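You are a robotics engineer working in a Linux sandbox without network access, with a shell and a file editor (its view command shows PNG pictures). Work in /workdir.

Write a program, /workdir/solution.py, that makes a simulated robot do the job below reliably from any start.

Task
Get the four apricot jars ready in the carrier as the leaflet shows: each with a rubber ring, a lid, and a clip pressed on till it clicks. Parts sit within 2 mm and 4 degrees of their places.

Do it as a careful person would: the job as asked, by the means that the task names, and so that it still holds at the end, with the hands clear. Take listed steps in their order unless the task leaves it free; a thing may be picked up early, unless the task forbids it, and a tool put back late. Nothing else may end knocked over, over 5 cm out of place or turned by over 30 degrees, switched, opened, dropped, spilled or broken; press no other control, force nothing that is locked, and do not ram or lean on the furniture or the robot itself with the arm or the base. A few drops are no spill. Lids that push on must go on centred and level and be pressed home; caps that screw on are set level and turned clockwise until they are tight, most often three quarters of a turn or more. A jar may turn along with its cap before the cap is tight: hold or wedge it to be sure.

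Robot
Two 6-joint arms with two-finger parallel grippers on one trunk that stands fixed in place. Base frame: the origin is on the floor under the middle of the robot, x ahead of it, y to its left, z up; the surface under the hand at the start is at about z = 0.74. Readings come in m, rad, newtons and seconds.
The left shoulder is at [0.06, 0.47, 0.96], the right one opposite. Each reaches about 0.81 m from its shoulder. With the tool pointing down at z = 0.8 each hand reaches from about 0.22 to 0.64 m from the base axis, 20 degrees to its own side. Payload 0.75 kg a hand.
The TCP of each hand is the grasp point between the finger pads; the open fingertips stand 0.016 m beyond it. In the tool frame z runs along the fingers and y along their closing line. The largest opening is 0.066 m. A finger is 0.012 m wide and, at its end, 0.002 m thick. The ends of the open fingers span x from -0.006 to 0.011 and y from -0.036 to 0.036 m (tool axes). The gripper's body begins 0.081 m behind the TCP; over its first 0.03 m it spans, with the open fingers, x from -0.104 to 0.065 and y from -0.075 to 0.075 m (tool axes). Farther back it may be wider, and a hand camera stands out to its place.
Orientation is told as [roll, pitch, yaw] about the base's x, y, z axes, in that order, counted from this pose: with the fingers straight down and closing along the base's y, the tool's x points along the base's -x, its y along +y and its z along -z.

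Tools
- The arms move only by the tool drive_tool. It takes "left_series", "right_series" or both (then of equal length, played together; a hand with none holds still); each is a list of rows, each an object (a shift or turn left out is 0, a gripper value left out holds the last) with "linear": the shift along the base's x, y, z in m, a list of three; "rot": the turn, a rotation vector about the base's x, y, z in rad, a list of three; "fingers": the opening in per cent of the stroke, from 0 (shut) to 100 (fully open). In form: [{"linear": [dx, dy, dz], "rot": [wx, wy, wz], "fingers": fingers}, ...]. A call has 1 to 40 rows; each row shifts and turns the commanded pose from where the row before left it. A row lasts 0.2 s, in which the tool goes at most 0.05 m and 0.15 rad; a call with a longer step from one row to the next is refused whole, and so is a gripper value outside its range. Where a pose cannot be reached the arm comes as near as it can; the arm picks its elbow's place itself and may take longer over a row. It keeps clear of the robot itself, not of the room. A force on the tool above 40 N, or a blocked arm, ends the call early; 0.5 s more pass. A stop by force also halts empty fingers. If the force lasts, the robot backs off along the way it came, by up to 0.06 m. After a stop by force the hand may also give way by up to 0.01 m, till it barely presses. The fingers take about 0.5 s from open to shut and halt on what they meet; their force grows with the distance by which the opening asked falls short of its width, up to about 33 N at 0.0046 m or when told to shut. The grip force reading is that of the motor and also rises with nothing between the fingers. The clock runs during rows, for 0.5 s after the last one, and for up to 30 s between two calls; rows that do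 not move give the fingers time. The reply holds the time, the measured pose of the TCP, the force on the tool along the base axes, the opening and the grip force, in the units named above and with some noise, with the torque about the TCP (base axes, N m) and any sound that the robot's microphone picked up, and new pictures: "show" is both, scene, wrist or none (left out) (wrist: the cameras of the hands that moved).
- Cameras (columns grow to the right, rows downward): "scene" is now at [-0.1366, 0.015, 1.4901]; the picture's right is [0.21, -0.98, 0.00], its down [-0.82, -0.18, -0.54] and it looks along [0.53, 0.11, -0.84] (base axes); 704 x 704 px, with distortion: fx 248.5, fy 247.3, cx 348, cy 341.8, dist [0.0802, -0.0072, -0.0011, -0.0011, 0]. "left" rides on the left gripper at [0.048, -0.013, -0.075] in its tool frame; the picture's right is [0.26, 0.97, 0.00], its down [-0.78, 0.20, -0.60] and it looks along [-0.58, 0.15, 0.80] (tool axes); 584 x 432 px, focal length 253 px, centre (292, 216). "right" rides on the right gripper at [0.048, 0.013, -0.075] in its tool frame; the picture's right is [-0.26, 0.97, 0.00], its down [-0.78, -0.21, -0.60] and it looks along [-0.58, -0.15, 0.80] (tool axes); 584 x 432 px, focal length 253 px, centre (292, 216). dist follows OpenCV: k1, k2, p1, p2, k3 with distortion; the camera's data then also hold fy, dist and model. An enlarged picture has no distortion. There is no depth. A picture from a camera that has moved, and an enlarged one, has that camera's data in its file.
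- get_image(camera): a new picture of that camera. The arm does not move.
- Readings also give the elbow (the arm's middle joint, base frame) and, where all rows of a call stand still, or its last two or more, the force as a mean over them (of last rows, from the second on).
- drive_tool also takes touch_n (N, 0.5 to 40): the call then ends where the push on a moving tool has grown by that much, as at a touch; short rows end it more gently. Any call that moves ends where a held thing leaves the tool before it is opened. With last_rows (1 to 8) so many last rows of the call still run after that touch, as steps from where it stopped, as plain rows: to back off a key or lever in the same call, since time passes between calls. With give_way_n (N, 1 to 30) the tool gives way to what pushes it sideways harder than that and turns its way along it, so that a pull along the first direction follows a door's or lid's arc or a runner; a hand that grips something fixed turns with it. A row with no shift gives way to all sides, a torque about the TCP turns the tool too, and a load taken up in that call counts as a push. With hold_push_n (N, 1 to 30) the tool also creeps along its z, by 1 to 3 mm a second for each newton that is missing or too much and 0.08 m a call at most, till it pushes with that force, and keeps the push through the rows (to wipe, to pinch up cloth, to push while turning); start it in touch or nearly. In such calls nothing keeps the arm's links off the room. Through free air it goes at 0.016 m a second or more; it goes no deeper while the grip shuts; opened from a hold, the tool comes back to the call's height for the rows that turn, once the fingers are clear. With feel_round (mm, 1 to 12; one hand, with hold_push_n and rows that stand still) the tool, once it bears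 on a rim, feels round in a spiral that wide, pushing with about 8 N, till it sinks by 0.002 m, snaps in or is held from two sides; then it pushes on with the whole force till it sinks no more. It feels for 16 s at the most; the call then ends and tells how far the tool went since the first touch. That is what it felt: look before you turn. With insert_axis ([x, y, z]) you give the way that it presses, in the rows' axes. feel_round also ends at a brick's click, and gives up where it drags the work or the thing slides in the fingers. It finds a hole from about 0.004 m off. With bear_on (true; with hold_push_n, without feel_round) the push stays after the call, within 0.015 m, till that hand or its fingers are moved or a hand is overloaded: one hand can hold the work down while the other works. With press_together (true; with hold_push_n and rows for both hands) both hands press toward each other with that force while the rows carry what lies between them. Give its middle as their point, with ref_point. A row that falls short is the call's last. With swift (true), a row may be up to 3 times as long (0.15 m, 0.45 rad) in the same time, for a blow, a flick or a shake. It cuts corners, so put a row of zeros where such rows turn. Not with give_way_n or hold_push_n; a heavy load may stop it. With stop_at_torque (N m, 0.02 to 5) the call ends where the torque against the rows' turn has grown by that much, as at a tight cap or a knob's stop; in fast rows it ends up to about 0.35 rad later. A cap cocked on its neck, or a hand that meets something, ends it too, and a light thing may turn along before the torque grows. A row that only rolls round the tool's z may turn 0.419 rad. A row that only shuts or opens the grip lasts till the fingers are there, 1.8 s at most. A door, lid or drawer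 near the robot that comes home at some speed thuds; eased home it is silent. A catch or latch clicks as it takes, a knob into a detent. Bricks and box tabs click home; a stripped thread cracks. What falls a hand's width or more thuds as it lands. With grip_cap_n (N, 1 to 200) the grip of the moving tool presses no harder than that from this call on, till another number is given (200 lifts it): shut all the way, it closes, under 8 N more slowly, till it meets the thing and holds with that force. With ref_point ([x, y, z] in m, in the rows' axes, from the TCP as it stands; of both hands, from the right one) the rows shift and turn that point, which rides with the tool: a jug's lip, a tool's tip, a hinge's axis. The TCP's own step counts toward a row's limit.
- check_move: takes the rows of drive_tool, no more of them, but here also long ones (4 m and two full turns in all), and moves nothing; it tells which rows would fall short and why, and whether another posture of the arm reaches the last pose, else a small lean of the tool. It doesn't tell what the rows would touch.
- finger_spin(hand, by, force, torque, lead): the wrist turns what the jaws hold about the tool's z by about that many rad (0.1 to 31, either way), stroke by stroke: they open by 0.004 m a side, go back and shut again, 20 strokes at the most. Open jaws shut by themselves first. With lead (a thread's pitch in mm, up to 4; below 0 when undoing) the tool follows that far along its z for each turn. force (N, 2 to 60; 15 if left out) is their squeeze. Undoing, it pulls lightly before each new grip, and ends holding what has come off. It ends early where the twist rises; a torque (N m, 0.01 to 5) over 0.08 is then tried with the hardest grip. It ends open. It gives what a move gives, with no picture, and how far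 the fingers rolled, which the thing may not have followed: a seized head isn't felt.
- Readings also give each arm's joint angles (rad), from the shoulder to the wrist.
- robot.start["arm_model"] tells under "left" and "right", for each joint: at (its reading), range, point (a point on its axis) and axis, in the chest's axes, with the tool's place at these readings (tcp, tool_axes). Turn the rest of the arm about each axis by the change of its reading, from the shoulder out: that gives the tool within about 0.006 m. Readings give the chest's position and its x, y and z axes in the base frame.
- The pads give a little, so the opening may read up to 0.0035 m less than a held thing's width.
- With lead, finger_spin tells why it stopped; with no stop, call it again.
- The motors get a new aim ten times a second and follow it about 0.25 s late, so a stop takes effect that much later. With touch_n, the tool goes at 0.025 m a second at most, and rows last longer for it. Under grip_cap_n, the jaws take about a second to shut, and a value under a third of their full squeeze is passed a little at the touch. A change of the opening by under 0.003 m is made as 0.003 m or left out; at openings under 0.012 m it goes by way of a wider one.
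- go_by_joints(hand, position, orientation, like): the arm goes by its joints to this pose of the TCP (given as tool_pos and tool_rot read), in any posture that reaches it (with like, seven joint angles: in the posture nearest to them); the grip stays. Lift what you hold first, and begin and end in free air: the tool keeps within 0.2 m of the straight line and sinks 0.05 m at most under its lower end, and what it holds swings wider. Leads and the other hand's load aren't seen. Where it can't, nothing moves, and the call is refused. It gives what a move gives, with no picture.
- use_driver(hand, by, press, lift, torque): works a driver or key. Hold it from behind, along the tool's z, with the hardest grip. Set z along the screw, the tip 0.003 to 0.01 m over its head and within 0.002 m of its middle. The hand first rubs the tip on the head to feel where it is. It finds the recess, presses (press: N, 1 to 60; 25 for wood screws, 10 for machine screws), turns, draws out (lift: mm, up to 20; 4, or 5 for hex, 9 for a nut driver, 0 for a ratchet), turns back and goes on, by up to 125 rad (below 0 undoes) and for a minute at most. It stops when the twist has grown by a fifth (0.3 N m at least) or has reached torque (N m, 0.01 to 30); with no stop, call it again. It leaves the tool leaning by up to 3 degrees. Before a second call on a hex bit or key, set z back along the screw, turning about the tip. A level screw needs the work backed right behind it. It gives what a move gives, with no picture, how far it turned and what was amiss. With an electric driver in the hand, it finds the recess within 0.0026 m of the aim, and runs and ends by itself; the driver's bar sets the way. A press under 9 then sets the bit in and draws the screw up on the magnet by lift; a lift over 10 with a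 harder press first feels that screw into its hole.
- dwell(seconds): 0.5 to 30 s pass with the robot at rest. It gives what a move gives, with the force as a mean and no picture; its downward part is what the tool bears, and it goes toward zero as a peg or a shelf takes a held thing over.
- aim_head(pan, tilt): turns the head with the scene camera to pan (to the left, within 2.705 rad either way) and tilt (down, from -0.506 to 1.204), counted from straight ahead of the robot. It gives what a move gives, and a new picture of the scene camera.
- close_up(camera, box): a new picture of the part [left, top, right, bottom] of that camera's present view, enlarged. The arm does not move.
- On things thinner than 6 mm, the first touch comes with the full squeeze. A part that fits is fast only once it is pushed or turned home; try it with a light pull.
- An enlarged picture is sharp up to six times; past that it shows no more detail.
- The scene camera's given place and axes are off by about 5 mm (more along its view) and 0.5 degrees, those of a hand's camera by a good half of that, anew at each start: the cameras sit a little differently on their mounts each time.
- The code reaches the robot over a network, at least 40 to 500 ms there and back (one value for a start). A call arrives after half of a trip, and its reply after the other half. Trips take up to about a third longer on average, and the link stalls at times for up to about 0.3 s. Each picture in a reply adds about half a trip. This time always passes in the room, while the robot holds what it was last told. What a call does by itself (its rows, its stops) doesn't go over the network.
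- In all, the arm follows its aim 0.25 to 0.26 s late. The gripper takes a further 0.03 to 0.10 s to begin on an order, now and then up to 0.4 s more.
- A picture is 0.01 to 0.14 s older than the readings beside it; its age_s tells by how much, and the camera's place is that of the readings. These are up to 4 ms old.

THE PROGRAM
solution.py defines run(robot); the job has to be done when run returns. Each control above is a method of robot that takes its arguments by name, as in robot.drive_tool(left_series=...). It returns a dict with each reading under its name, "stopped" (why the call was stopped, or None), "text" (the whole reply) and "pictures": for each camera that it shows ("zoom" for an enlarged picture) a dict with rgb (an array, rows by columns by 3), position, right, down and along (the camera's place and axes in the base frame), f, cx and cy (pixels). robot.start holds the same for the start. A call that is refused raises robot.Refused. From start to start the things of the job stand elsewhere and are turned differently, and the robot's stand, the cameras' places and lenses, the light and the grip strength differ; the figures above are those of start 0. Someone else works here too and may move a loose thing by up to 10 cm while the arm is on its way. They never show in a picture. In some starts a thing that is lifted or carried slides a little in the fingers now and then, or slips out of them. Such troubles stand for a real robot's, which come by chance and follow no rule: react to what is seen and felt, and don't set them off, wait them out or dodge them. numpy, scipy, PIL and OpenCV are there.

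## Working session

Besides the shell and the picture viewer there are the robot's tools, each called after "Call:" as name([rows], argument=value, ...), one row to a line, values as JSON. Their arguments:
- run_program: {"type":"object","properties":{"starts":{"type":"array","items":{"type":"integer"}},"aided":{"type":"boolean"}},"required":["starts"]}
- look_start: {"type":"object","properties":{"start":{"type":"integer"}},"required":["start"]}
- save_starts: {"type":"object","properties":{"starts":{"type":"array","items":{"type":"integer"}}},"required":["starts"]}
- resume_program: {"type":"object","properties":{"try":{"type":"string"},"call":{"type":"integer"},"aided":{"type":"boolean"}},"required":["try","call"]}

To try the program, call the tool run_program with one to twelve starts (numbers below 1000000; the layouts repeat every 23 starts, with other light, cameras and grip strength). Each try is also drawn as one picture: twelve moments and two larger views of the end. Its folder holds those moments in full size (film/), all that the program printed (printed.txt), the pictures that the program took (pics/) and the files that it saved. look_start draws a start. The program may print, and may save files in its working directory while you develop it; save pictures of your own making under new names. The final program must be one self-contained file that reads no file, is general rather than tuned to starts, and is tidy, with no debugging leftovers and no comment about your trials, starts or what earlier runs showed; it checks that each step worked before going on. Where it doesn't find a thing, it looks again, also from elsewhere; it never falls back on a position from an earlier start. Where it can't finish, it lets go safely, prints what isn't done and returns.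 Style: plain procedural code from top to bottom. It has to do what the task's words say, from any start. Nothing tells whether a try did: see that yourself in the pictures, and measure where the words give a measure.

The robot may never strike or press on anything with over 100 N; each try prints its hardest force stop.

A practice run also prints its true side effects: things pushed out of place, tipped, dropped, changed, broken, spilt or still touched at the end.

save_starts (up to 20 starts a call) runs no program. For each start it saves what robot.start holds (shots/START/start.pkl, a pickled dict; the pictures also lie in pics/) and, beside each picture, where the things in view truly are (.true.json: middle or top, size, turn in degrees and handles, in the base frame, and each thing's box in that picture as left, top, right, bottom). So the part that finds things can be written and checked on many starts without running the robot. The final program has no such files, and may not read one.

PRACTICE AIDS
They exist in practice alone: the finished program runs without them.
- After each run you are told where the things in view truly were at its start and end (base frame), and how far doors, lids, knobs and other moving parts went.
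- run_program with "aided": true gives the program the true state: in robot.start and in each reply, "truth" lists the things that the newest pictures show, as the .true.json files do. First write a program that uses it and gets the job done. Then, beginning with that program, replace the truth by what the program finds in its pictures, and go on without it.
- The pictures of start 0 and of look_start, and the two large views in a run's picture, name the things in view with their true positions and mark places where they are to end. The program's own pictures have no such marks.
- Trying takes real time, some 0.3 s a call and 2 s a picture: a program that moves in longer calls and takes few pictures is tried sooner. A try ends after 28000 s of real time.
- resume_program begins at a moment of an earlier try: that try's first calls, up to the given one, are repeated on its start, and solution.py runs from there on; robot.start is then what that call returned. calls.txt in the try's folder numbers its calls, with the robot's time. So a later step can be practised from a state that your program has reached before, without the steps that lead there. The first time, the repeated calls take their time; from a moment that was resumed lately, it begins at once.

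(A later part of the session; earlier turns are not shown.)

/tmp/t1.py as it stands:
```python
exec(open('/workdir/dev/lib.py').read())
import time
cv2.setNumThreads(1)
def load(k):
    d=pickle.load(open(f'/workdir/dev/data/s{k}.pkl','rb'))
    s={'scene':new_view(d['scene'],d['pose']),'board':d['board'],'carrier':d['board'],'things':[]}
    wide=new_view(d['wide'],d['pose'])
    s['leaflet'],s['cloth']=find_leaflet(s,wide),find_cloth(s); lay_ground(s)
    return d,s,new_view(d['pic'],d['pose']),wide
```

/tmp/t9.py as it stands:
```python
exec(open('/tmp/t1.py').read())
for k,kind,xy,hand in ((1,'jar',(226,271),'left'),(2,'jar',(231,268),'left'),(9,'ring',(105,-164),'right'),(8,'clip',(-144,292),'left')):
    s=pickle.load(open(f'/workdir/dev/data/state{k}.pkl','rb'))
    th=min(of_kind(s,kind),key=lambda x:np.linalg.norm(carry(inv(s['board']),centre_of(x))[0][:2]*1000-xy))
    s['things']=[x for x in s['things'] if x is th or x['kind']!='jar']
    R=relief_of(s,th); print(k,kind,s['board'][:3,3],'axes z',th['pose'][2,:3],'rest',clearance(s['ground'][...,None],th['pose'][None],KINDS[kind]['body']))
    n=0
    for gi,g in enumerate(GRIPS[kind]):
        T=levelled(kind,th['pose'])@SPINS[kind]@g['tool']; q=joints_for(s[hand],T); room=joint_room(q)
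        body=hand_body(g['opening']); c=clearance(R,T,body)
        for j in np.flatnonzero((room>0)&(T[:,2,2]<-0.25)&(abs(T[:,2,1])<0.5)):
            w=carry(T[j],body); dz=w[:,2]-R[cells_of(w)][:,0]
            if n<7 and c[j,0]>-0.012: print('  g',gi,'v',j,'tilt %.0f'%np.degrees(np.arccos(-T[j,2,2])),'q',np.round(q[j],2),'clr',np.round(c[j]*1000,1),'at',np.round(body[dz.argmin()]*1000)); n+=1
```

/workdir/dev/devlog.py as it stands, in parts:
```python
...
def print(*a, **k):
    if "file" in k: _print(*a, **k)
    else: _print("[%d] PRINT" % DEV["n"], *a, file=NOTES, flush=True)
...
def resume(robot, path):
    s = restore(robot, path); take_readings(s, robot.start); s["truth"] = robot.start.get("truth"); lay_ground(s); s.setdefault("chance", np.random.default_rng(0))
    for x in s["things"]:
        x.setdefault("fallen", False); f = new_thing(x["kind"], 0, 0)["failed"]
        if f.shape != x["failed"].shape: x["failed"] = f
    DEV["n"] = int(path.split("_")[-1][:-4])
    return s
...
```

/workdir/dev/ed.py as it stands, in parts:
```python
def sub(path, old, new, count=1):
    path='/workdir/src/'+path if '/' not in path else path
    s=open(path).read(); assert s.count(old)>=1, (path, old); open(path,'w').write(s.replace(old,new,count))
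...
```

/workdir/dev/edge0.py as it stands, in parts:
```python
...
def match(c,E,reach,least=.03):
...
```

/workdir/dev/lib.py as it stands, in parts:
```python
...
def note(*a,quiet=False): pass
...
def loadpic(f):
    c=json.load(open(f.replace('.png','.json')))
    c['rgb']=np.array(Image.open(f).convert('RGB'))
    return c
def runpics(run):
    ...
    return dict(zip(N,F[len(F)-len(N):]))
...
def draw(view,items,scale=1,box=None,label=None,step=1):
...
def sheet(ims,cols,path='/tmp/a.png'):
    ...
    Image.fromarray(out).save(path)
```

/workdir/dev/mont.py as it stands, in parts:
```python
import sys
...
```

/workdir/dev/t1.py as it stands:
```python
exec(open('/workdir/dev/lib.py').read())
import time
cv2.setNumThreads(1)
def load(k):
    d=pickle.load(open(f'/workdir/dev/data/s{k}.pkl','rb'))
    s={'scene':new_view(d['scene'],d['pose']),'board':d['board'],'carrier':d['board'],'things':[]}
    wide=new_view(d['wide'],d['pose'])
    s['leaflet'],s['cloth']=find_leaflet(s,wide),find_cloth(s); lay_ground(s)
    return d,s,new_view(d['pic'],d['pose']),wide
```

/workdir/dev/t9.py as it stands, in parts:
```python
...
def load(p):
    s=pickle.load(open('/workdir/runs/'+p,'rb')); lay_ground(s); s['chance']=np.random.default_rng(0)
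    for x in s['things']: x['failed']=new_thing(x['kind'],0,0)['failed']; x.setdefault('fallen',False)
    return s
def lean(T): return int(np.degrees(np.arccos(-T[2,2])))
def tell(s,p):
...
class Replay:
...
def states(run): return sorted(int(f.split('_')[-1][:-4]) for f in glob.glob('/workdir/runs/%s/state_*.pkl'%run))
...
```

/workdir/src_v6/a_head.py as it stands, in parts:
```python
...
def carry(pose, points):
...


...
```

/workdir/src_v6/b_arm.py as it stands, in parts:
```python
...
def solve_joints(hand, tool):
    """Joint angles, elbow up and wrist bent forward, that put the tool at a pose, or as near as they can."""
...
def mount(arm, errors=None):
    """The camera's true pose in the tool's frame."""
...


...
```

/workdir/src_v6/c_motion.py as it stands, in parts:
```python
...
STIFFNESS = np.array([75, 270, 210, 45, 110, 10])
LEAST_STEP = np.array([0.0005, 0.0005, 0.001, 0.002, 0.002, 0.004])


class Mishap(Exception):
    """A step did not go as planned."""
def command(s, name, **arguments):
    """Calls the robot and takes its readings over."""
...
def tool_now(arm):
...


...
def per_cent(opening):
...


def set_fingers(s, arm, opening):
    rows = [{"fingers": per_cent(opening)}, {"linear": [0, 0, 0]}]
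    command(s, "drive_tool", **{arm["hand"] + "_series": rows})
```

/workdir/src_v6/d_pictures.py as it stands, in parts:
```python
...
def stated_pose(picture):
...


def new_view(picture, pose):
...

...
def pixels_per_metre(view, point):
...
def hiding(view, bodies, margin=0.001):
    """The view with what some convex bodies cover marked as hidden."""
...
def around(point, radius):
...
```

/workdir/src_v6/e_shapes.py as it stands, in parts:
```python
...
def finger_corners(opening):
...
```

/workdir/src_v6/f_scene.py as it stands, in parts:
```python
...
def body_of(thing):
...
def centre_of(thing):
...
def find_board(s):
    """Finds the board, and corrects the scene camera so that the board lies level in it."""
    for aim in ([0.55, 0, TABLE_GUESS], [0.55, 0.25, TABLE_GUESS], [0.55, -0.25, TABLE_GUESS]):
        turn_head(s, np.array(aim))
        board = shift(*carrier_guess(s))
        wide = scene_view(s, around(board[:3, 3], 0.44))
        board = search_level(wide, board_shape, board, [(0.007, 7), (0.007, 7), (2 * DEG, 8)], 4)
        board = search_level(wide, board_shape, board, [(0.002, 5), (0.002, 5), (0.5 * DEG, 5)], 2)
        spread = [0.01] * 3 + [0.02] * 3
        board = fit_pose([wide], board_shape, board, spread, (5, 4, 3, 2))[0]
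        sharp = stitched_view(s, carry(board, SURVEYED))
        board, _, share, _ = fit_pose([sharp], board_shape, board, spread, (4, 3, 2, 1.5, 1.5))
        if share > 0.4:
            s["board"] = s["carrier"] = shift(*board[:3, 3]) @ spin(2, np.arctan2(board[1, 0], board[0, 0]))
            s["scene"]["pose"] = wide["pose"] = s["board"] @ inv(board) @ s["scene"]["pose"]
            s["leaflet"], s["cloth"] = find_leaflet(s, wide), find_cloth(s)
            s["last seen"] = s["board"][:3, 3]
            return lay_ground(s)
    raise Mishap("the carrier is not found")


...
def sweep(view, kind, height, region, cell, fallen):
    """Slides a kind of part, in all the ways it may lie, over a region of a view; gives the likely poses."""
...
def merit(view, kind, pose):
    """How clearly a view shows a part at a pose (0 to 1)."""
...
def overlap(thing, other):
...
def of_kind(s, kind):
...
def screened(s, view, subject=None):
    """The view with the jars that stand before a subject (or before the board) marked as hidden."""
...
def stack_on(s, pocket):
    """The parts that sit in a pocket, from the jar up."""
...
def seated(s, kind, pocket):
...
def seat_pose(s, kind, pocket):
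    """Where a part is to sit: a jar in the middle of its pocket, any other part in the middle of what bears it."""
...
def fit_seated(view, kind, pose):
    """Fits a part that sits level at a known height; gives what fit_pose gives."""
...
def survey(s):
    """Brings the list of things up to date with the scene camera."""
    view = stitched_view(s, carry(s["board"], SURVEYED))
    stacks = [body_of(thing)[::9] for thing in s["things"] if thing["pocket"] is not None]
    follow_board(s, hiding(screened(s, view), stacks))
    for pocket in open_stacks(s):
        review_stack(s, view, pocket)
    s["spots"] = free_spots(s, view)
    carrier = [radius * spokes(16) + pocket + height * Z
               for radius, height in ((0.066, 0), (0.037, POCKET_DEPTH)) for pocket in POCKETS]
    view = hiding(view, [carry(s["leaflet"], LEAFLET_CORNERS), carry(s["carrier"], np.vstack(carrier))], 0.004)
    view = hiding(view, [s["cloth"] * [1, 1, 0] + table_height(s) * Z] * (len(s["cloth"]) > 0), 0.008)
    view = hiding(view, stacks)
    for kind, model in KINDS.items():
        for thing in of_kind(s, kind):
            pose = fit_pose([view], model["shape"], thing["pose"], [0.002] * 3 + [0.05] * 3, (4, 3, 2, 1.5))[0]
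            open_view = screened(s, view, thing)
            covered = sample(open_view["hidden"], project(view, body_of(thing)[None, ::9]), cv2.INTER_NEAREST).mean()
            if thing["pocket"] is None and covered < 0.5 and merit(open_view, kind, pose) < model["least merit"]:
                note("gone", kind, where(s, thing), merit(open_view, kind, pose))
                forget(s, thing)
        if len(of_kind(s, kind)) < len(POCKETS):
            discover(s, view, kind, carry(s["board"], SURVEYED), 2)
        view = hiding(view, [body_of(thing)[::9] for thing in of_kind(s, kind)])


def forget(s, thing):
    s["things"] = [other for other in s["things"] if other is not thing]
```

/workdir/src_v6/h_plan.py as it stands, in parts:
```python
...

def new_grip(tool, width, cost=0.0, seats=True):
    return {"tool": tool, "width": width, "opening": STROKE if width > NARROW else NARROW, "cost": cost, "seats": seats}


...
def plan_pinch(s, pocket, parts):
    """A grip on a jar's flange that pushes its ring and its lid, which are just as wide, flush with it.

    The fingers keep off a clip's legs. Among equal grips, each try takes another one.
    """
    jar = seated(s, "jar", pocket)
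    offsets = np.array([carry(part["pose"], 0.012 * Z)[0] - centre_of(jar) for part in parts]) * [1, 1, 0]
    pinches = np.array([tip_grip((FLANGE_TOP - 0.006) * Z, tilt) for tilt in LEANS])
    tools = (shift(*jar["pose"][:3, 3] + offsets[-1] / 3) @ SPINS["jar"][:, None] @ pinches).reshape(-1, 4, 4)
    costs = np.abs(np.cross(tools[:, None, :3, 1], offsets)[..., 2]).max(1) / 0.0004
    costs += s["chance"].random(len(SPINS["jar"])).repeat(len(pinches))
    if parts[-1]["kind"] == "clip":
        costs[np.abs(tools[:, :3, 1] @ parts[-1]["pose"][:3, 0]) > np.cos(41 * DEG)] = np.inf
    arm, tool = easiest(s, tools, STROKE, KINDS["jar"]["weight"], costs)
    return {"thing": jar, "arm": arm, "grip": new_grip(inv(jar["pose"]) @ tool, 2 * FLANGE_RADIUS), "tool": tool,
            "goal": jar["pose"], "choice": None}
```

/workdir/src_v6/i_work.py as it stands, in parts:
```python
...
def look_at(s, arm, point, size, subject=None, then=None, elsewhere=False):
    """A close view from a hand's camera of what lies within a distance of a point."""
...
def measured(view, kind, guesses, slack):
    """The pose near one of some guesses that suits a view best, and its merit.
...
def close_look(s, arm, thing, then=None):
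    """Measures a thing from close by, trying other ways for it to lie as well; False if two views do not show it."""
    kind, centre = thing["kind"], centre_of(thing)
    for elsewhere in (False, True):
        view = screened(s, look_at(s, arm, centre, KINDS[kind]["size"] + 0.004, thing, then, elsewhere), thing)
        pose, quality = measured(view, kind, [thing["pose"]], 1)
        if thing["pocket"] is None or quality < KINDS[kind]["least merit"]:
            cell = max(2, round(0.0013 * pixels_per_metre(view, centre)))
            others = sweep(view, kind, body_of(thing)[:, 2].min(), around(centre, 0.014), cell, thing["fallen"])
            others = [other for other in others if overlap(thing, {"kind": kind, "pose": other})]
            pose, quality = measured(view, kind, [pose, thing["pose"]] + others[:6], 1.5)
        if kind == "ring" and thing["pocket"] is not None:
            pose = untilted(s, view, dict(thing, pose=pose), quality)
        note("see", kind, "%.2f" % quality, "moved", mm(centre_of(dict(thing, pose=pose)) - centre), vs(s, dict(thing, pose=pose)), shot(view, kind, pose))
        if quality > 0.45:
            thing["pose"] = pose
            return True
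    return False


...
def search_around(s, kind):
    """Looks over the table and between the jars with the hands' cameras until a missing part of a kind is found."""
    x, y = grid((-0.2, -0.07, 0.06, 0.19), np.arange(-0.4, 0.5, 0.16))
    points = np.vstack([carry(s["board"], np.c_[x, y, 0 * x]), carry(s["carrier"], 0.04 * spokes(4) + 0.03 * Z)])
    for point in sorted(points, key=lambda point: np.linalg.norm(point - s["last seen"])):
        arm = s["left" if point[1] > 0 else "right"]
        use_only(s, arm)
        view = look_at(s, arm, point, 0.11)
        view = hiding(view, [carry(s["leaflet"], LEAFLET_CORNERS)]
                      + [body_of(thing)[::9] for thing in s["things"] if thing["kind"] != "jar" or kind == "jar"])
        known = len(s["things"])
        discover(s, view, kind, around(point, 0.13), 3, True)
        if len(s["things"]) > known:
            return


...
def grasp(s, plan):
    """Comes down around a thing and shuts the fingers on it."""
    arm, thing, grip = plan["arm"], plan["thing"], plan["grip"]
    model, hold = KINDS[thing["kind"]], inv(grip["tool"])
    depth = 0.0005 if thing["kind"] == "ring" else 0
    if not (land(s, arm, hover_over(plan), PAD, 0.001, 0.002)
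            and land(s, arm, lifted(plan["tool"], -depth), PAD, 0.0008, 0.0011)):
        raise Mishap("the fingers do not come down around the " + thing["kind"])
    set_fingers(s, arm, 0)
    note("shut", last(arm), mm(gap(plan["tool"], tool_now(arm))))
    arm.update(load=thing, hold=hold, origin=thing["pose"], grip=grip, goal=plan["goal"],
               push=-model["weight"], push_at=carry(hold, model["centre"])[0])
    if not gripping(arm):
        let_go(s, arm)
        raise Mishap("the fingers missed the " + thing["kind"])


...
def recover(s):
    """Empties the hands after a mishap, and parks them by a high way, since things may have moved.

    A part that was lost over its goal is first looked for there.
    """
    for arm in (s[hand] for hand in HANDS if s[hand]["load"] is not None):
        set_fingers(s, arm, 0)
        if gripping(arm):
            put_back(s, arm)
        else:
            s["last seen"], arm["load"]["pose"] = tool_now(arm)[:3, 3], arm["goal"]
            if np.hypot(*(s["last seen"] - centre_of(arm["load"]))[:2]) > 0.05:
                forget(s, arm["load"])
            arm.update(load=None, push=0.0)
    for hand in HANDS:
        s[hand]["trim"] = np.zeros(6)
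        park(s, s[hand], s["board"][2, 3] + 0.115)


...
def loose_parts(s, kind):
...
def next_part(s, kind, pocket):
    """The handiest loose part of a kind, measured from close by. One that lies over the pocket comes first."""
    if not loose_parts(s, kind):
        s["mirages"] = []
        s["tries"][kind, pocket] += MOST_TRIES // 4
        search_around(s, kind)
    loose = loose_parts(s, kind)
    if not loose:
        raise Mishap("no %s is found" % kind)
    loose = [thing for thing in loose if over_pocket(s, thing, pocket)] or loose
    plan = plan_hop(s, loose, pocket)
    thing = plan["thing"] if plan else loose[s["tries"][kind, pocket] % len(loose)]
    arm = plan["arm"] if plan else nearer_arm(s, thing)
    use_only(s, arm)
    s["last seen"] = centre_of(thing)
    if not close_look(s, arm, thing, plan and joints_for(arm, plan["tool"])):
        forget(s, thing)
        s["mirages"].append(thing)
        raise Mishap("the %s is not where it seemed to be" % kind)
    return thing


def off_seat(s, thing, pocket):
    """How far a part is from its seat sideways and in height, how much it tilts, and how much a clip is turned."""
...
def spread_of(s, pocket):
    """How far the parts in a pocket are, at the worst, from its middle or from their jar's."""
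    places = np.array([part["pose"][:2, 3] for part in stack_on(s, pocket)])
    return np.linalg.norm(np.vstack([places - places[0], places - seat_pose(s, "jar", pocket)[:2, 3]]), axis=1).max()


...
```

Call:
resume_program(try="043_start92", call=560, aided=true)

```text
start 92: the program ran to its end; ended at 1076 s after 2 calls; force stops 0; side effects: apricot jar is still touched; apricot ring is still touched; picture: runs/045_start92/film.png
truly, at the start (base frame, m): jar carrier middle [0.54, 0.025, 0.764], turned -90.0 degrees; apricot jar middle [0.615, 0.225, 0.798], turned -90.0 degrees; rubber ring middle [0.645, -0.14, 0.761], turned -90.0 degrees; tin lid middle [0.694, -0.31, 0.752], turned 29.0 degrees; apricot jar middle [0.622, 0.485, 0.768], turned -4.0 degrees; rubber ring middle [0.645, -0.215, 0.761], turned -90.0 degrees; tin lid middle [0.573, -0.305, 0.754], turned -90.0 degrees; apricot jar middle [0.525, 0.225, 0.798], turned -90.0 degrees; rubber ring middle [0.573, -0.14, 0.761], turned -90.0 degrees; tin lid middle [0.497, -0.305, 0.754], turned -90.0 degrees; apricot jar middle [0.521, 0.347, 0.798], turned -167.0 degrees; rubber ring middle [0.573, -0.215, 0.761], turned -90.0 degrees; tin lid middle [0.497, -0.225, 0.754], turned -90.0 degrees; spring clip middle [0.42, 0.176, 0.753], turned -91.0 degrees; spring clip middle [0.455, 0.26, 0.767], turned -90.0 degrees; spring clip middle [0.439, 0.386, 0.755], turned -113.0 degrees
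truly, at the end (base frame, m): jar carrier middle [0.54, 0.025, 0.764], turned -90.0 degrees; apricot jar middle [0.495, -0.02, 0.806], turned -73.0 degrees; rubber ring middle [0.495, 0.069, 0.847], turned -31.0 degrees; tin lid middle [0.584, -0.02, 0.854], turned 58.0 degrees; apricot jar middle [0.495, 0.07, 0.806], turned -64.0 degrees; rubber ring middle [0.586, 0.069, 0.847], turned 1.0 degrees; tin lid middle [0.495, -0.02, 0.855], turned -15.0 degrees; apricot jar middle [0.585, 0.07, 0.806], turned -30.0 degrees; rubber ring middle [0.495, -0.02, 0.847], turned -11.0 degrees; tin lid middle [0.585, 0.071, 0.854], turned 1.0 degrees; apricot jar middle [0.585, -0.021, 0.806], turned -93.0 degrees; rubber ring middle [0.584, -0.021, 0.847], turned -136.0 degrees; tin lid middle [0.497, -0.225, 0.754], turned -90.0 degrees; spring clip middle [0.42, 0.176, 0.753], turned -91.0 degrees; spring clip middle [0.455, 0.26, 0.767], turned -90.0 degrees; spring clip middle [0.439, 0.386, 0.755], turned -113.0 degrees
{'stopped': None, 'time_s': 1075.8, 'left_tool_pos': [0.2575, 0.5287, 1.0799], 'left_tool_rot': [0.0, -0.161, 0.295], 'left_wrist_force': [-0.2, -0.9, 0.2], 'left_mean force': [0.07, 0.14, 0.46], 'left_ft_torque': [0.02, -0.01, 0.03], 'left_opening': 0.0661, 'left_finger_force': 0.0, 'left_joint angles': [-0.288, -0.611, 0.0, 2.058, -0.002, 1.536, 0.005], 'left_elbow': [-0.0578, 0.4353, 1.24], 'right_tool_pos': [0.4935, -0.0221, 0.854], 'right_tool_rot': [-0.021, -0.499, 1.361], 'right_wrist_force': [0.3, 1.1, 0.1], 'right_mean force': [1.75, 1.66, 0.59], 'right_ft_torque': [0.1, 0.07, 0.0], 'right_opening': 0.054, 'right_finger_force': 33.3, 'right_joint angles': [0.716, 0.806, 0.0, 1.087, 0.365, 0.859, -0.827], 'right_elbow': [0.2548, -0.3008, 1.1251],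 "right joints allow a turn about the tool's z of": [3.84, -2.094], 'chest position': [0.0, -0.0001, 0.9601], 'chest axes': [[1.0, 0.0, 0.0], [0.0, 1.0, 0.0], [0.0, 0.0, 1.0]], 'head pan, tilt': [0.0, 0.843]}
```

Call:
resume_program(try="043_start92", call=565, aided=true)

```text
start 92: the program ran to its end; ended at 1084 s after 2 calls; force stops 0; side effects: apricot jar is still touched; apricot ring is still touched; picture: runs/046_start92/film.png
truly, at the start (base frame, m): jar carrier middle [0.54, 0.025, 0.764], turned -90.0 degrees; apricot jar middle [0.615, 0.225, 0.798], turned -90.0 degrees; rubber ring middle [0.645, -0.14, 0.761], turned -90.0 degrees; tin lid middle [0.694, -0.31, 0.752], turned 29.0 degrees; apricot jar middle [0.622, 0.485, 0.768], turned -4.0 degrees; rubber ring middle [0.645, -0.215, 0.761], turned -90.0 degrees; tin lid middle [0.573, -0.305, 0.754], turned -90.0 degrees; apricot jar middle [0.525, 0.225, 0.798], turned -90.0 degrees; rubber ring middle [0.573, -0.14, 0.761], turned -90.0 degrees; tin lid middle [0.497, -0.305, 0.754], turned -90.0 degrees; apricot jar middle [0.521, 0.347, 0.798], turned -167.0 degrees; rubber ring middle [0.573, -0.215, 0.761], turned -90.0 degrees; tin lid middle [0.497, -0.225, 0.754], turned -90.0 degrees; spring clip middle [0.42, 0.176, 0.753], turned -91.0 degrees; spring clip middle [0.455, 0.26, 0.767], turned -90.0 degrees; spring clip middle [0.439, 0.386, 0.755], turned -113.0 degrees
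truly, at the end (base frame, m): jar carrier middle [0.54, 0.025, 0.764], turned -90.0 degrees; apricot jar middle [0.495, -0.019, 0.806], turned -74.0 degrees; rubber ring middle [0.495, 0.069, 0.847], turned -31.0 degrees; tin lid middle [0.584, -0.02, 0.854], turned 58.0 degrees; apricot jar middle [0.495, 0.07, 0.806], turned -64.0 degrees; rubber ring middle [0.586, 0.069, 0.847], turned 1.0 degrees; tin lid middle [0.496, 0.028, 0.784], turned -4.0 degrees; apricot jar middle [0.585, 0.07, 0.806], turned -30.0 degrees; rubber ring middle [0.495, -0.019, 0.849], turned -14.0 degrees; tin lid middle [0.585, 0.071, 0.854], turned 1.0 degrees; apricot jar middle [0.585, -0.021, 0.806], turned -93.0 degrees; rubber ring middle [0.584, -0.021, 0.847], turned -136.0 degrees; tin lid middle [0.497, -0.225, 0.754], turned -90.0 degrees; spring clip middle [0.42, 0.176, 0.753], turned -91.0 degrees; spring clip middle [0.455, 0.26, 0.767], turned -90.0 degrees; spring clip middle [0.439, 0.386, 0.755], turned -113.0 degrees
{'stopped': None, 'time_s': 1084.1, 'left_tool_pos': [0.2575, 0.5287, 1.0799], 'left_tool_rot': [0.0, -0.161, 0.295], 'left_wrist_force': [-0.2, -0.9, 0.2], 'left_ft_torque': [0.01, 0.02, 0.06], 'left_opening': 0.0661, 'left_finger_force': 0.1, 'left_joint angles': [-0.288, -0.611, 0.0, 2.058, -0.002, 1.536, 0.007], 'left_elbow': [-0.0581, 0.4351, 1.2399], 'right_tool_pos': [0.4943, -0.0206, 0.8555], 'right_tool_rot': [-0.023, -0.503, 1.353], 'right_wrist_force': [1.7, 1.2, 0.8], 'right_ft_torque': [0.18, 0.13, -0.02], 'right_opening': 0.054, 'right_finger_force': 33.1, 'right_joint angles': [0.717, 0.805, 0.0, 1.086, 0.361, 0.855, -0.815], 'right_elbow': [0.2542, -0.3007, 1.1249], "right joints allow a turn about the tool's z of": [3.84, -2.094], 'chest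 position': [0.0, -0.0001, 0.9601], 'chest axes': [[1.0, 0.0, 0.0001], [0.0, 1.0, 0.0], [-0.0001, 0.0, 1.0]], 'head pan, tilt': [0.0, 0.843]}
```

```bash
cd /workdir; ls runs/045_start92/pics runs/046_start92/pics; python3 - <<'EOF'
exec(open('/workdir/dev/lib.py').read())
ims=[]
for r in ('045','046'):
    for f in sorted(glob.glob('/workdir/runs/%s_start92/pics/*.png'%r))[-2:]:
        ims.append(cv2.resize(np.array(Image.open(f).convert('RGB')),None,fx=1.3 if 'right' in f else 0.8,fy=1.3 if 'right' in f else 0.8))
sheet(ims,2)
EOF
```

```text
runs/045_start92/pics:
615_right.json
615_right.png
616_zoom.json
616_zoom.png

runs/046_start92/pics:
622_right.json
622_right.png
623_zoom.json
623_zoom.png
```

View /tmp/a.png

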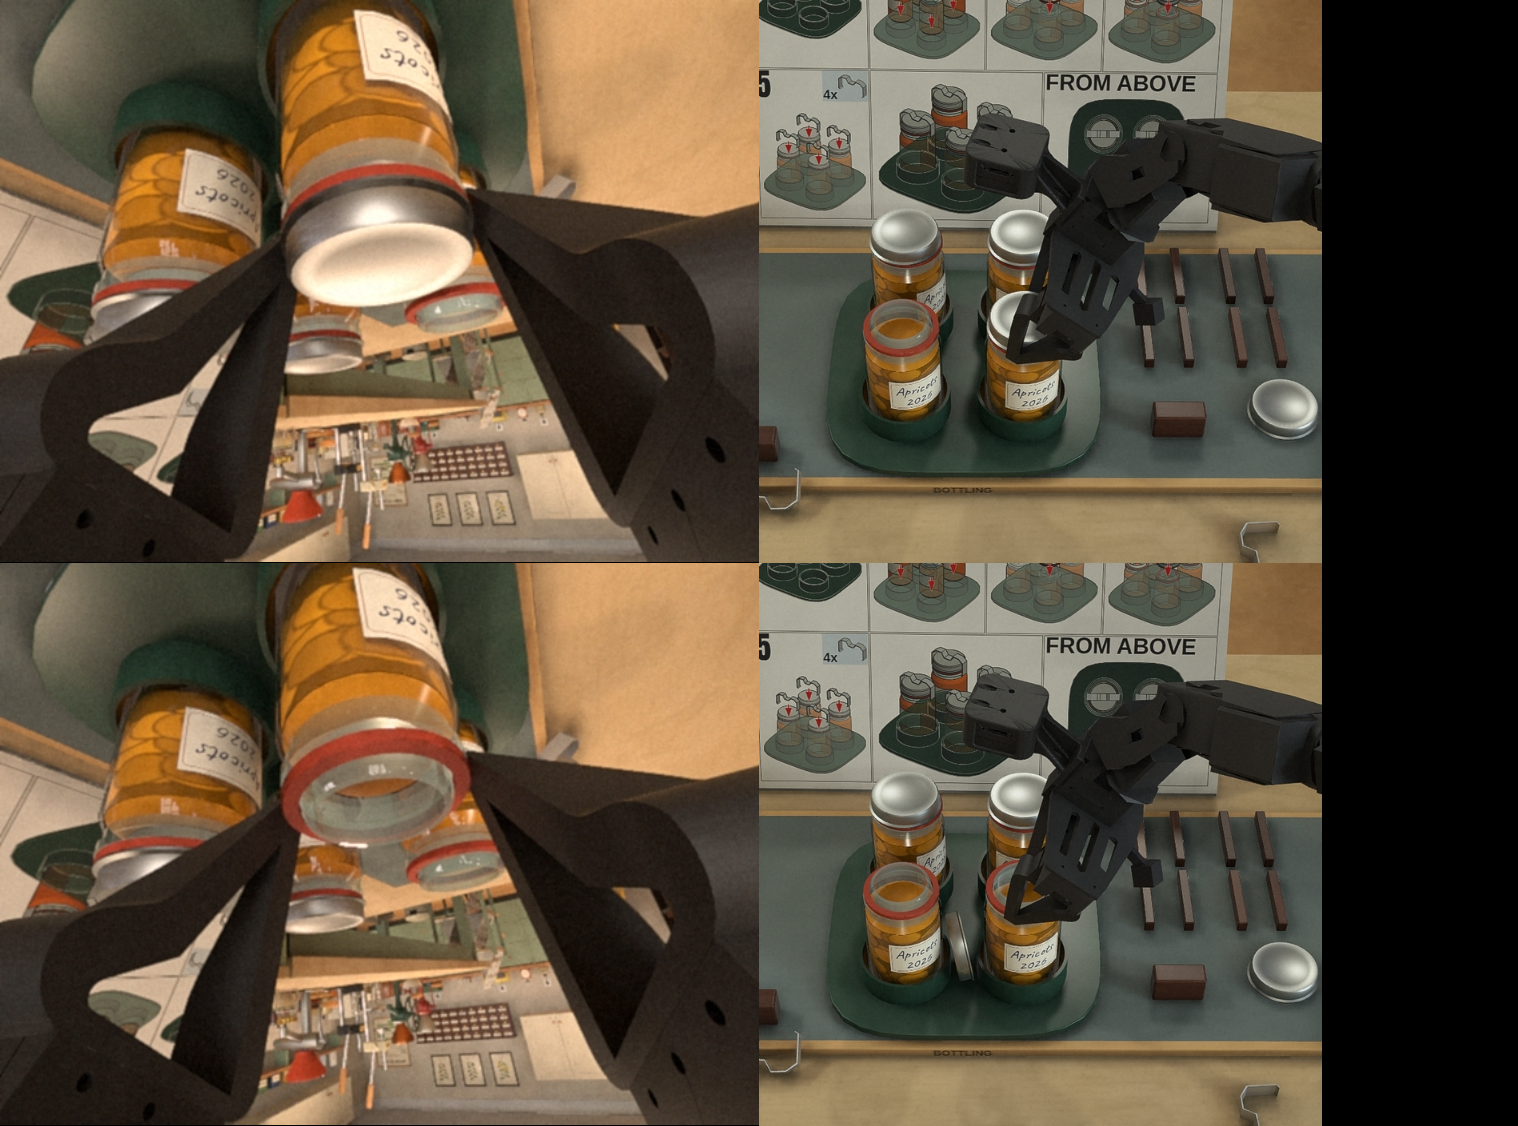

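```bash
cd /workdir && cat > /tmp/q.py <<'EOF'
exec(open('/workdir/dev/t9.py').read())
import re
rows=[]
for f in sorted(glob.glob('/workdir/runs/04[024]_*/notes.txt')):
    run=f.split('/')[-2]; S=states(run)
    for l in open(f):
        m=re.match(r'\[(\d+)\] recentre (lid|ring) (\d) (\(.*?\))',l)
        if m:
            n=int(m[1]); s=pickle.load(open('/workdir/runs/%s/state_%d.pkl'%(run,max(k for k in S if k<n)),'rb')); p=int(m[3])
            st=stack_on(s,p); j=st[0]['pose'][:2,3]
            rel=[np.linalg.norm(t['pose'][:2,3]-j)*1000 for t in st[1:]]; ab=[np.linalg.norm(t['pose'][:2,3]-seat_pose(s,'jar',p)[:2,3])*1000 for t in st]
            rows.append((m[2],max(rel,default=9),max(ab),len(st)))
for k in ('ring','lid'):
    R=[r for r in rows if r[0]==k]
    print(k,len(R),'rel',np.round(sorted(r[1] for r in R),1))
EOF
python3 /tmp/q.py; grep -h "under lid\|under ring" runs/04[024]*/notes.txt | head -12 | cut -c1-150
```

```text
ring 27 rel [0.1 0.2 0.2 0.4 0.4 0.4 0.4 0.6 0.6 0.7 0.7 0.8 1.  1.  1.  1.  1.1 1.2 1.2 1.4 2.1 9.  9.  9.  9.  9.  9. ]
lid 51 rel [0.3 0.6 0.6 0.6 0.6 0.7 0.7 0.8 0.9 0.9 0.9 0.9 0.9 1.  1.  1.  1.  1.  1.  1.1 1.1 1.2 1.2 1.2 1.2 1.2 1.3 1.3 1.3 1.3 1.3 1.3 1.3 1.4 1.4 1.4 1.4 1.4 1.5 1.7 1.7 1.7
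 1.8 1.9 2.  2.1 2.1 2.1 2.2 2.3 2.3]
[640] under lid 0.98 57 (0.2 0.3) TRUE (-0.0 -1.0 -0.2) jar (-0.0 -1.0 0.0) 
[640] under ring 0.83 10 (0.3 -0.6) TRUE (-0.0 -2.0 0.4) jar (-0.0 -1.0 0.0) 
[663] under lid 0.89 49 (0.1 0.1) TRUE (1.0 -1.0 -0.2) jar (1.0 -1.0 0.0) 
[663] under ring 0.73 11 (-0.0 -0.6) TRUE (1.0 -1.0 0.4) jar (1.0 -1.0 0.0) 
[685] under lid 0.89 49 (-0.0 0.1) TRUE (1.0 0.0 -0.2) jar (1.0 0.0 0.0) 
[685] under ring 0.79 11 (0.0 -0.6) TRUE (1.0 -1.0 0.4) jar (1.0 0.0 0.0) 
[710] under lid 0.91 50 (0.2 -0.0) TRUE (-0.0 0.0 -0.2) jar (-1.0 0.0 0.0) 
[710] under ring 0.85 11 (-0.2 -0.5) TRUE (-1.0 -1.0 0.4) jar (-1.0 0.0 0.0) 
[785] under lid 0.98 54 (0.4 -0.7) TRUE (1.0 -2.0 -0.2) jar (-0.0 -1.0 0.0) 
[785] under ring 0.86 12 (0.5 -0.4) TRUE (1.0 -2.0 0.4) jar (-0.0 -1.0 0.0) 
[808] under lid 0.91 52 (0.5 -0.8) TRUE (-0.0 0.0 -0.2) jar (-1.0 0.0 0.0) 
[808] under ring 0.92 11 (0.6 -0.6) TRUE (-0.0 0.0 0.4) jar (-1.0 0.0 0.0) 
```

```bash
cd /workdir && for k in jar ring lid clip; do echo -n "$k: "; grep -h "\] see $k" runs/03[169]*/notes.txt runs/04*/notes.txt | awk '{print $4}' | sort -n | head -25 | tr '\n' ' '; grep -h "\] see $k" runs/03[169]*/notes.txt runs/04*/notes.txt | wc -l; done; grep "\] see lid 0.[456]" runs/03[169]*/notes.txt runs/04*/notes.txt | cut -c1-150; cat > /tmp/q.py <<'EOF'
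exec(open('/workdir/dev/t9.py').read())
S=states('044_start92')
for n in S:
    s=load('044_start92/state_%d.pkl'%n)
    if len(stack_on(s,2))==3: break
P=runpics('/workdir/runs/043_start92')
def hv(n,hand):
    arm=s[hand]; pic=loadpic(P[n]); arm['q']=solve_joints(hand,stated_pose(pic)@inv(arm['mount']))
    v=dict(new_view(pic,tool_now(arm)@mount(arm)),q=arm['q'],tool=tool_now(arm))
    return hiding(v,[carry(v['tool'],f) for f in finger_corners(STROKE)])
ims=[]
for n in (549,574,588,591):
    lid=seated(s,'lid',2); ring=seated(s,'ring',2); view=screened(s,hv(n,'right'),lid); c=centre_of(lid)
    pose,q=measured(view,'lid',[lid['pose']],1)
    cell=max(2,round(0.0013*pixels_per_metre(view,c)))
    others=[o for o in sweep(view,'lid',body_of(lid)[:,2].min(),around(c,0.014),cell,False) if overlap(lid,{'kind':'lid','pose':o})]
    p2,q2=measured(view,'lid',[pose,lid['pose']]+others[:6],1.5)
    rp=fit_seated(view,'ring',ring['pose'])[0]
    print(n,round(q,2),round(q2,2),np.round(off_seat(s,dict(lid,pose=p2),2),4),'ring',round(merit(view,'ring',rp),2))
    ims.append(draw(view,[(lid_shape,p2)],0.8))
sheet(ims,4)
EOF
python3 /tmp/q.py
```

```text
jar: 0.03 0.06 0.14 0.14 0.15 0.34 0.35 0.36 0.37 0.37 0.38 0.38 0.38 0.39 0.39 0.40 0.40 0.41 0.41 0.41 0.43 0.46 0.48 0.49 0.49 651
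ring: 0.00 0.05 0.13 0.15 0.27 0.44 0.52 0.54 0.55 0.57 0.57 0.57 0.58 0.58 0.58 0.59 0.59 0.59 0.59 0.59 0.59 0.59 0.59 0.59 0.59 531
lid: 0.04 0.04 0.06 0.09 0.11 0.44 0.55 0.68 0.72 0.72 0.73 0.73 0.74 0.74 0.75 0.75 0.75 0.75 0.76 0.77 0.78 0.78 0.78 0.78 0.78 525
clip: 0.08 0.19 0.35 0.45 0.58 0.59 0.61 0.61 0.61 0.62 0.62 0.63 0.63 0.64 0.64 0.65 0.65 0.65 0.65 0.65 0.66 0.66 0.66 0.66 0.66 380
runs/031_start0/notes.txt:[340] see lid 0.68 moved (-0.1 0.2 -0.2) err (0.4 0.3 -0.6) tilt 16/15 
runs/031_start9/notes.txt:[705] see lid 0.44 moved (-0.6 0.8 0.2) err (-1.1 1.8 -0.0) tilt 0/13 
runs/036_start42/notes.txt:[603] see lid 0.55 moved (0.2 -2.0 5.9) err (0.3 4.2 2.1) tilt 2/9 
549 0.91 0.9 [0.0012 0.     0.     0.    ] ring 0.16
574 0.58 0.52 [0.0044 0.0014 0.1411 0.    ] ring 0.55
588 0.61 0.51 [0.0026 0.0034 0.1293 0.    ] ring 0.56
591 0.43 0.45 [0.0044 0.0057 0.0771 0.    ] ring 0.45
```

```bash
cd /workdir && cat > /tmp/e.py <<'EOF'
exec(open('/workdir/dev/ed.py').read())
sub('f_scene','''    view = hiding(view, [carry(s["leaflet"], LEAFLET_CORNERS), carry(s["carrier"], np.vstack(carrier))], 0.004)
''','''    view = hiding(view, [carry(s["carrier"], np.vstack(carrier))], 0.004)
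''')
sub('f_scene','''        view = hiding(view, [body_of(thing)[::9] for thing in of_kind(s, kind)])


def forget(s, thing):
    s["things"] = [other for other in s["things"] if other is not thing]
''','''        view = hiding(view, [body_of(thing)[::9] for thing in of_kind(s, kind)])
        view = hiding(view, [carry(s["leaflet"], LEAFLET_CORNERS)], 0.004)


def forget(s, thing):
    s["things"] = [other for other in s["things"] if other is not thing]
    s["last seen"][thing["kind"]] = centre_of(thing)
''')
sub('f_scene','''    """Brings the list of things up to date with the scene camera."""''','''    """Brings the list of things up to date with the scene camera. Of all parts, only jars reach up before the leaflet."""''')
sub('f_scene','''s["last seen"] = s["board"][:3, 3]''','''s["last seen"] = dict.fromkeys(KINDS, s["board"][:3, 3])''')
sub('i_work','''point - s["last seen"])''','''point - s["last seen"][kind])''')
sub('i_work','''        view = look_at(s, arm, point, 0.11)
        view = hiding(view, [carry(s["leaflet"], LEAFLET_CORNERS)]
                      + [body_of(thing)[::9] for thing in s["things"] if thing["kind"] != "jar" or kind == "jar"])
''','''        view = hiding(look_at(s, arm, point, 0.11), [carry(s["leaflet"], LEAFLET_CORNERS)] * (kind != "jar")
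                      + [body_of(thing)[::9] for thing in s["things"] if thing["kind"] != "jar" or kind == "jar"])
''')
sub('i_work','''            s["last seen"], arm["load"]["pose"] = tool_now(arm)[:3, 3], arm["goal"]
            if np.hypot(*(s["last seen"] - centre_of(arm["load"]))[:2]) > 0.05:
                forget(s, arm["load"])
            arm.update(load=None, push=0.0)
''','''            lost, here = arm["load"], tool_now(arm)
            lost["pose"] = arm["goal"]
            if np.hypot(*(here[:3, 3] - centre_of(lost))[:2]) > 0.05:
                lost["pose"] = here
                forget(s, lost)
            arm.update(load=None, push=0.0)
''')
sub('i_work','''    """The handiest loose part of a kind, measured from close by. One that lies over the pocket comes first."""
    if not loose_parts(s, kind):
        s["mirages"] = []
        s["tries"][kind, pocket] += MOST_TRIES // 4
        search_around(s, kind)
    loose = loose_parts(s, kind)
    if not loose:
        raise Mishap("no %s is found" % kind)
''','''    """The handiest loose part of a kind, measured from close by. One that lies over the pocket comes first.

    A missing jar is looked for at once, as it may stand in the way of the others.
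    """
    if not loose_parts(s, kind) or (kind == "jar" and len(of_kind(s, kind)) < len(POCKETS)):
        s["mirages"] = []
        search_around(s, kind)
    loose = loose_parts(s, kind)
    if not loose:
        s["tries"][kind, pocket] += MOST_TRIES // 4
        raise Mishap("no %s is found" % kind)
''')
sub('i_work','''    s["last seen"] = centre_of(thing)
    if not close_look''','''    if not close_look''')
sub('i_work','''    """Measures a thing from close by, trying other ways for it to lie as well; False if two views do not show it."""
    kind, centre = thing["kind"], centre_of(thing)
''','''    """Measures a thing from close by, trying other ways for it to lie as well; False if two views do not show it.

    A lid on a jar has to show clearly, since the bare lip with its ring looks somewhat like one.
    """
    kind, centre = thing["kind"], centre_of(thing)
    enough = 0.64 if kind == "lid" and centre[2] > s["board"][2, 3] + FLANGE_TOP else 0.45
''')
sub('i_work','''        if quality > 0.45:
            thing["pose"] = pose''','''        if quality > enough:
            thing["pose"] = pose''')
sub('i_work','''    """How far the parts in a pocket are, at the worst, from its middle or from their jar's."""
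    places = np.array([part["pose"][:2, 3] for part in stack_on(s, pocket)])
    return np.linalg.norm(np.vstack([places - places[0], places - seat_pose(s, "jar", pocket)[:2, 3]]), axis=1).max()
''','''    """How far the parts in a pocket are, at the worst, from their jar's middle or from the pocket's.

    The latter can wait while a ring or a lid lies loose on top.
    """
    stack = stack_on(s, pocket)
    middles = [stack[0]["pose"]] + [seat_pose(s, "jar", pocket)] * (stack[-1]["kind"] in ("jar", "clip"))
    return max(np.hypot(*(part["pose"] - middle)[:2, 3]) for part in stack for middle in middles)
''')
sub('i_work','''    set_fingers(s, arm, 0)
    note("shut"''','''    set_fingers(s, arm, 0, grip["force"])
    note("shut"''')
sub('c_motion','''def set_fingers(s, arm, opening):
    rows = [{"fingers": per_cent(opening)}, {"linear": [0, 0, 0]}]
    command(s, "drive_tool", **{arm["hand"] + "_series": rows})''','''def set_fingers(s, arm, opening, force=FULL_GRIP):
    rows = [{"fingers": per_cent(opening)}, {"linear": [0, 0, 0]}]
    command(s, "drive_tool", grip_cap_n=force, **{arm["hand"] + "_series": rows})''')
sub('c_motion','''LEAST_STEP = np.array([0.0005, 0.0005, 0.001, 0.002, 0.002, 0.004])
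''','''LEAST_STEP = np.array([0.0005, 0.0005, 0.001, 0.002, 0.002, 0.004])
FULL_GRIP, GENTLE_GRIP = 200, 12
''')
sub('h_plan','''def new_grip(tool, width, cost=0.0, seats=True):
    return {"tool": tool, "width": width, "opening": STROKE if width > NARROW else NARROW, "cost": cost, "seats": seats}
''','''def new_grip(tool, width, cost=0.0, seats=True, force=FULL_GRIP):
    return {"tool": tool, "width": width, "opening": STROKE if width > NARROW else NARROW, "cost": cost, "seats": seats,
            "force": force}
''')
sub('h_plan','''    The fingers keep off a clip's legs. Among equal grips, each try takes another one.
''','''    The fingers keep off a clip's legs. With no clip on, they press gently, or the ring may flip the lid off.
    Among equal grips, each try takes another one.
''')
sub('h_plan','''    if parts[-1]["kind"] == "clip":
        costs[''','''    clipped = parts[-1]["kind"] == "clip"
    if clipped:
        costs[''')
sub('h_plan','''    return {"thing": jar, "arm": arm, "grip": new_grip(inv(jar["pose"]) @ tool, 2 * FLANGE_RADIUS), "tool": tool,
            "goal": jar["pose"], "choice": None}''','''    grip = new_grip(inv(jar["pose"]) @ tool, 2 * FLANGE_RADIUS, force=FULL_GRIP if clipped else GENTLE_GRIP)
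    return {"thing": jar, "arm": arm, "grip": grip, "tool": tool, "goal": jar["pose"], "choice": None}''')
EOF
cat dev/ed.py; python3 /tmp/e.py; grep -n '"last seen"' src/*.py dev/*.py | cut -c1-140
```

```text
def sub(path, old, new, count=1):
    path='/workdir/src/'+path if '/' not in path else path
    s=open(path).read(); assert s.count(old)>=1, (path, old); open(path,'w').write(s.replace(old,new,count))
def between(path, a, b, new):
    path='/workdir/src/'+path if '/' not in path else path
    s=open(path).read(); i=s.index(a); j=s.index(b,i) if b else len(s); open(path,'w').write(s[:i]+new+s[j:])
src/f_scene.py:107:            s["last seen"] = s["board"][:3, 3]
src/i_work.py:145:    for point in sorted(points, key=lambda point: np.linalg.norm(point - s["last seen"])):
src/i_work.py:382:            s["last seen"], arm["load"]["pose"] = tool_now(arm)[:3, 3], arm["goal"]
src/i_work.py:383:            if np.hypot(*(s["last seen"] - centre_of(arm["load"]))[:2]) > 0.05:
src/i_work.py:418:    s["last seen"] = centre_of(thing)Traceback (most recent call last):
  File "/tmp/e.py", line 2, in <module>
    sub('f_scene','''    view = hiding(view, [carry(s["leaflet"], LEAFLET_CORNERS), carry(s["carrier"], np.vstack(carrier))], 0.004)
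    ~~~^^^^^^^^^^^^^^^^^^^^^^^^^^^^^^^^^^^^^^^^^^^^^^^^^^^^^^^^^^^^^^^^^^^^^^^^^^^^^^^^^^^^^^^^^^^^^^^^^^^^^^^^^^^^^^^^^^^^^^^^^^^^^
    ''','''    view = hiding(view, [carry(s["carrier"], np.vstack(carrier))], 0.004)
    ^^^^^^^^^^^^^^^^^^^^^^^^^^^^^^^^^^^^^^^^^^^^^^^^^^^^^^^^^^^^^^^^^^^^^^^^^^^^^^^^
    ''')
    ^^^^
  File "<string>", line 3, in sub
FileNotFoundError: [Errno 2] No such file or directory: '/workdir/src/f_scene'
```

```bash
cd /workdir && sed -i -E "s/^sub\('([a-z]_[a-z]+)'/sub('\1.py'/" /tmp/e.py && python3 /tmp/e.py && python3 - <<'EOF'
exec(open('/workdir/dev/ed.py').read())
sub('/workdir/dev/devlog.py','''    DEV["n"] = int(path''','''    if not isinstance(s["last seen"], dict): s["last seen"] = dict.fromkeys(KINDS, s["last seen"])
    DEV["n"] = int(path''')
sub('/workdir/dev/t9.py','''    return s
def lean''','''    if not isinstance(s.get("last seen"), dict): s["last seen"] = dict.fromkeys(KINDS, s.get("last seen"))
    return s
def lean''')
EOF
cat > /tmp/r95.py <<'EOF'
exec(open('/workdir/dev/t9.py').read())
s=load('044_start95/state_42.pkl')
def note(*a,quiet=False):
    if a and a[0] in ('found','gone'): print('   ',*a)
def where(s,t): return np.round(centre_of(t)*1000)
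for n in (43,78,102,135):
    s['robot']=Replay('043_start95',n); print('survey',n); survey(s)
    print([(tuple(np.round(centre_of(t)*1000).astype(int).tolist()),t['pocket']) for t in of_kind(s,'jar')])
EOF
python3 /tmp/r95.py; sed -i 's/view=hiding(plain,\[carry(s\[.leaflet.\],LEAFLET_CORNERS)\],0.004)/view=plain/' dev/j1.py; grep -n "view=plain" dev/j1.py; rm /tmp/j1_*.pkl; (OMP_NUM_THREADS=1 timeout 540 python3 dev/j1.py 042 044 > /tmp/j1a.txt 2>&1 &  OMP_NUM_THREADS=1 timeout 540 python3 dev/j1.py 040 > /tmp/j1b.txt 2>&1; wait)
cat > /tmp/q.py <<'EOF'
import pickle,glob,numpy as np
T=[];F=[];miss=0
for f in glob.glob('/tmp/j1_*.pkl'):
    for run,n,k,r in pickle.load(open(f,'rb')):
        T+=[(x,run,n) for x in r if x[2]<35]; F+=[(x,run,n) for x in r if x[2]>=35]
print(len(T),len(F))
print('true lowest'); [print(x) for x in sorted(T)[:6]]
print('false highest'); [print(x) for x in sorted(F)[::-1][:14]]
EOF
python3 /tmp/q.py | sed 's/np.float64//g' | cut -c1-200
```

```text
survey 43
    gone jar [525. 226. 789.] 0.12725325424287362
    found jar [616. 194. 789.] 0.7
[((512, 479, 760), None), ((643, 359, 789), None), ((613, 271, 789), None), ((616, 194, 789), None)]
survey 78
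[((512, 479, 760), None), ((643, 359, 789), None), ((613, 271, 789), None), ((616, 194, 789), None)]
survey 102
    gone jar [643. 359. 789.] 0.002488054045147471
    found jar [324.  -0. 780.] 0.83
[((512, 479, 760), None), ((613, 271, 789), None), ((616, 194, 789), None), ((324, 0, 780), None)]
survey 135
    gone jar [324.  -0. 780.] 0.018042511122095897
[((512, 479, 760), None), ((613, 271, 789), None), ((616, 194, 789), None)]
40:        plain=hiding(view,stacks); view=plain
398 156
true lowest
(((0.6), (0.6), 3, (617, 480, 776), (-0.1)), '044_start92', 139)
(((0.63), (0.63), 1, (610, 362, 795), (1.0)), '040_start71', 42)
(((0.63), (0.63), 5, (324, 72, 762), (-0.0)), '042_start80', 239)
(((0.63), (0.63), 6, (323, 73, 762), (0.0)), '040_start71', 208)
(((0.63), (0.63), 7, (317, 73, 784), (-0.0)), '042_start111', 194)
(((0.64), (0.64), 2, (327, 281, 775), (0.0)), '040_start79', 258)
false highest
(((0.8), (0.8), 77, (598, 296, 797), (1.0)), '040_start73', 41)
(((0.77), (0.77), 240, (638, 279, 801), (1.0)), '040_start76', 227)
(((0.71), (0.71), 84, (616, 277, 800), (1.0)), '044_start93', 41)
(((0.7), (0.7), 78, (523, 285, 793), (1.0)), '040_start71', 42)
(((0.62), (0.62), 64, (822, 217, 779), (-0.1)), '040_start70', 129)
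(((0.59), (0.59), 68, (826, 292, 770), (-0.1)), '042_start82', 133)
(((0.57), (0.57), 62, (821, 289, 774), (-0.1)), '042_start82', 102)
(((0.57), (0.57), 62, (821, 289, 773), (-0.1)), '042_start82', 162)
(((0.56), (0.56), 224, (830, 273, 780), (-0.1)), '044_start92', 139)
(((0.56), (0.56), 62, (821, 289, 773), (-0.1)), '042_start82', 41)
(((0.55), (0.55), 62, (821, 289, 773), (-0.1)), '042_start82', 214)
(((0.54), (0.54), 304, (817, 230, 774), (-0.1)), '040_start77', 159)
(((0.54), (0.54), 206, (834, 252, 775), (-0.1)), '042_start84', 166)
(((0.54), (0.54), 206, (834, 252, 775), (-0.1)), '042_start84', 41)
```

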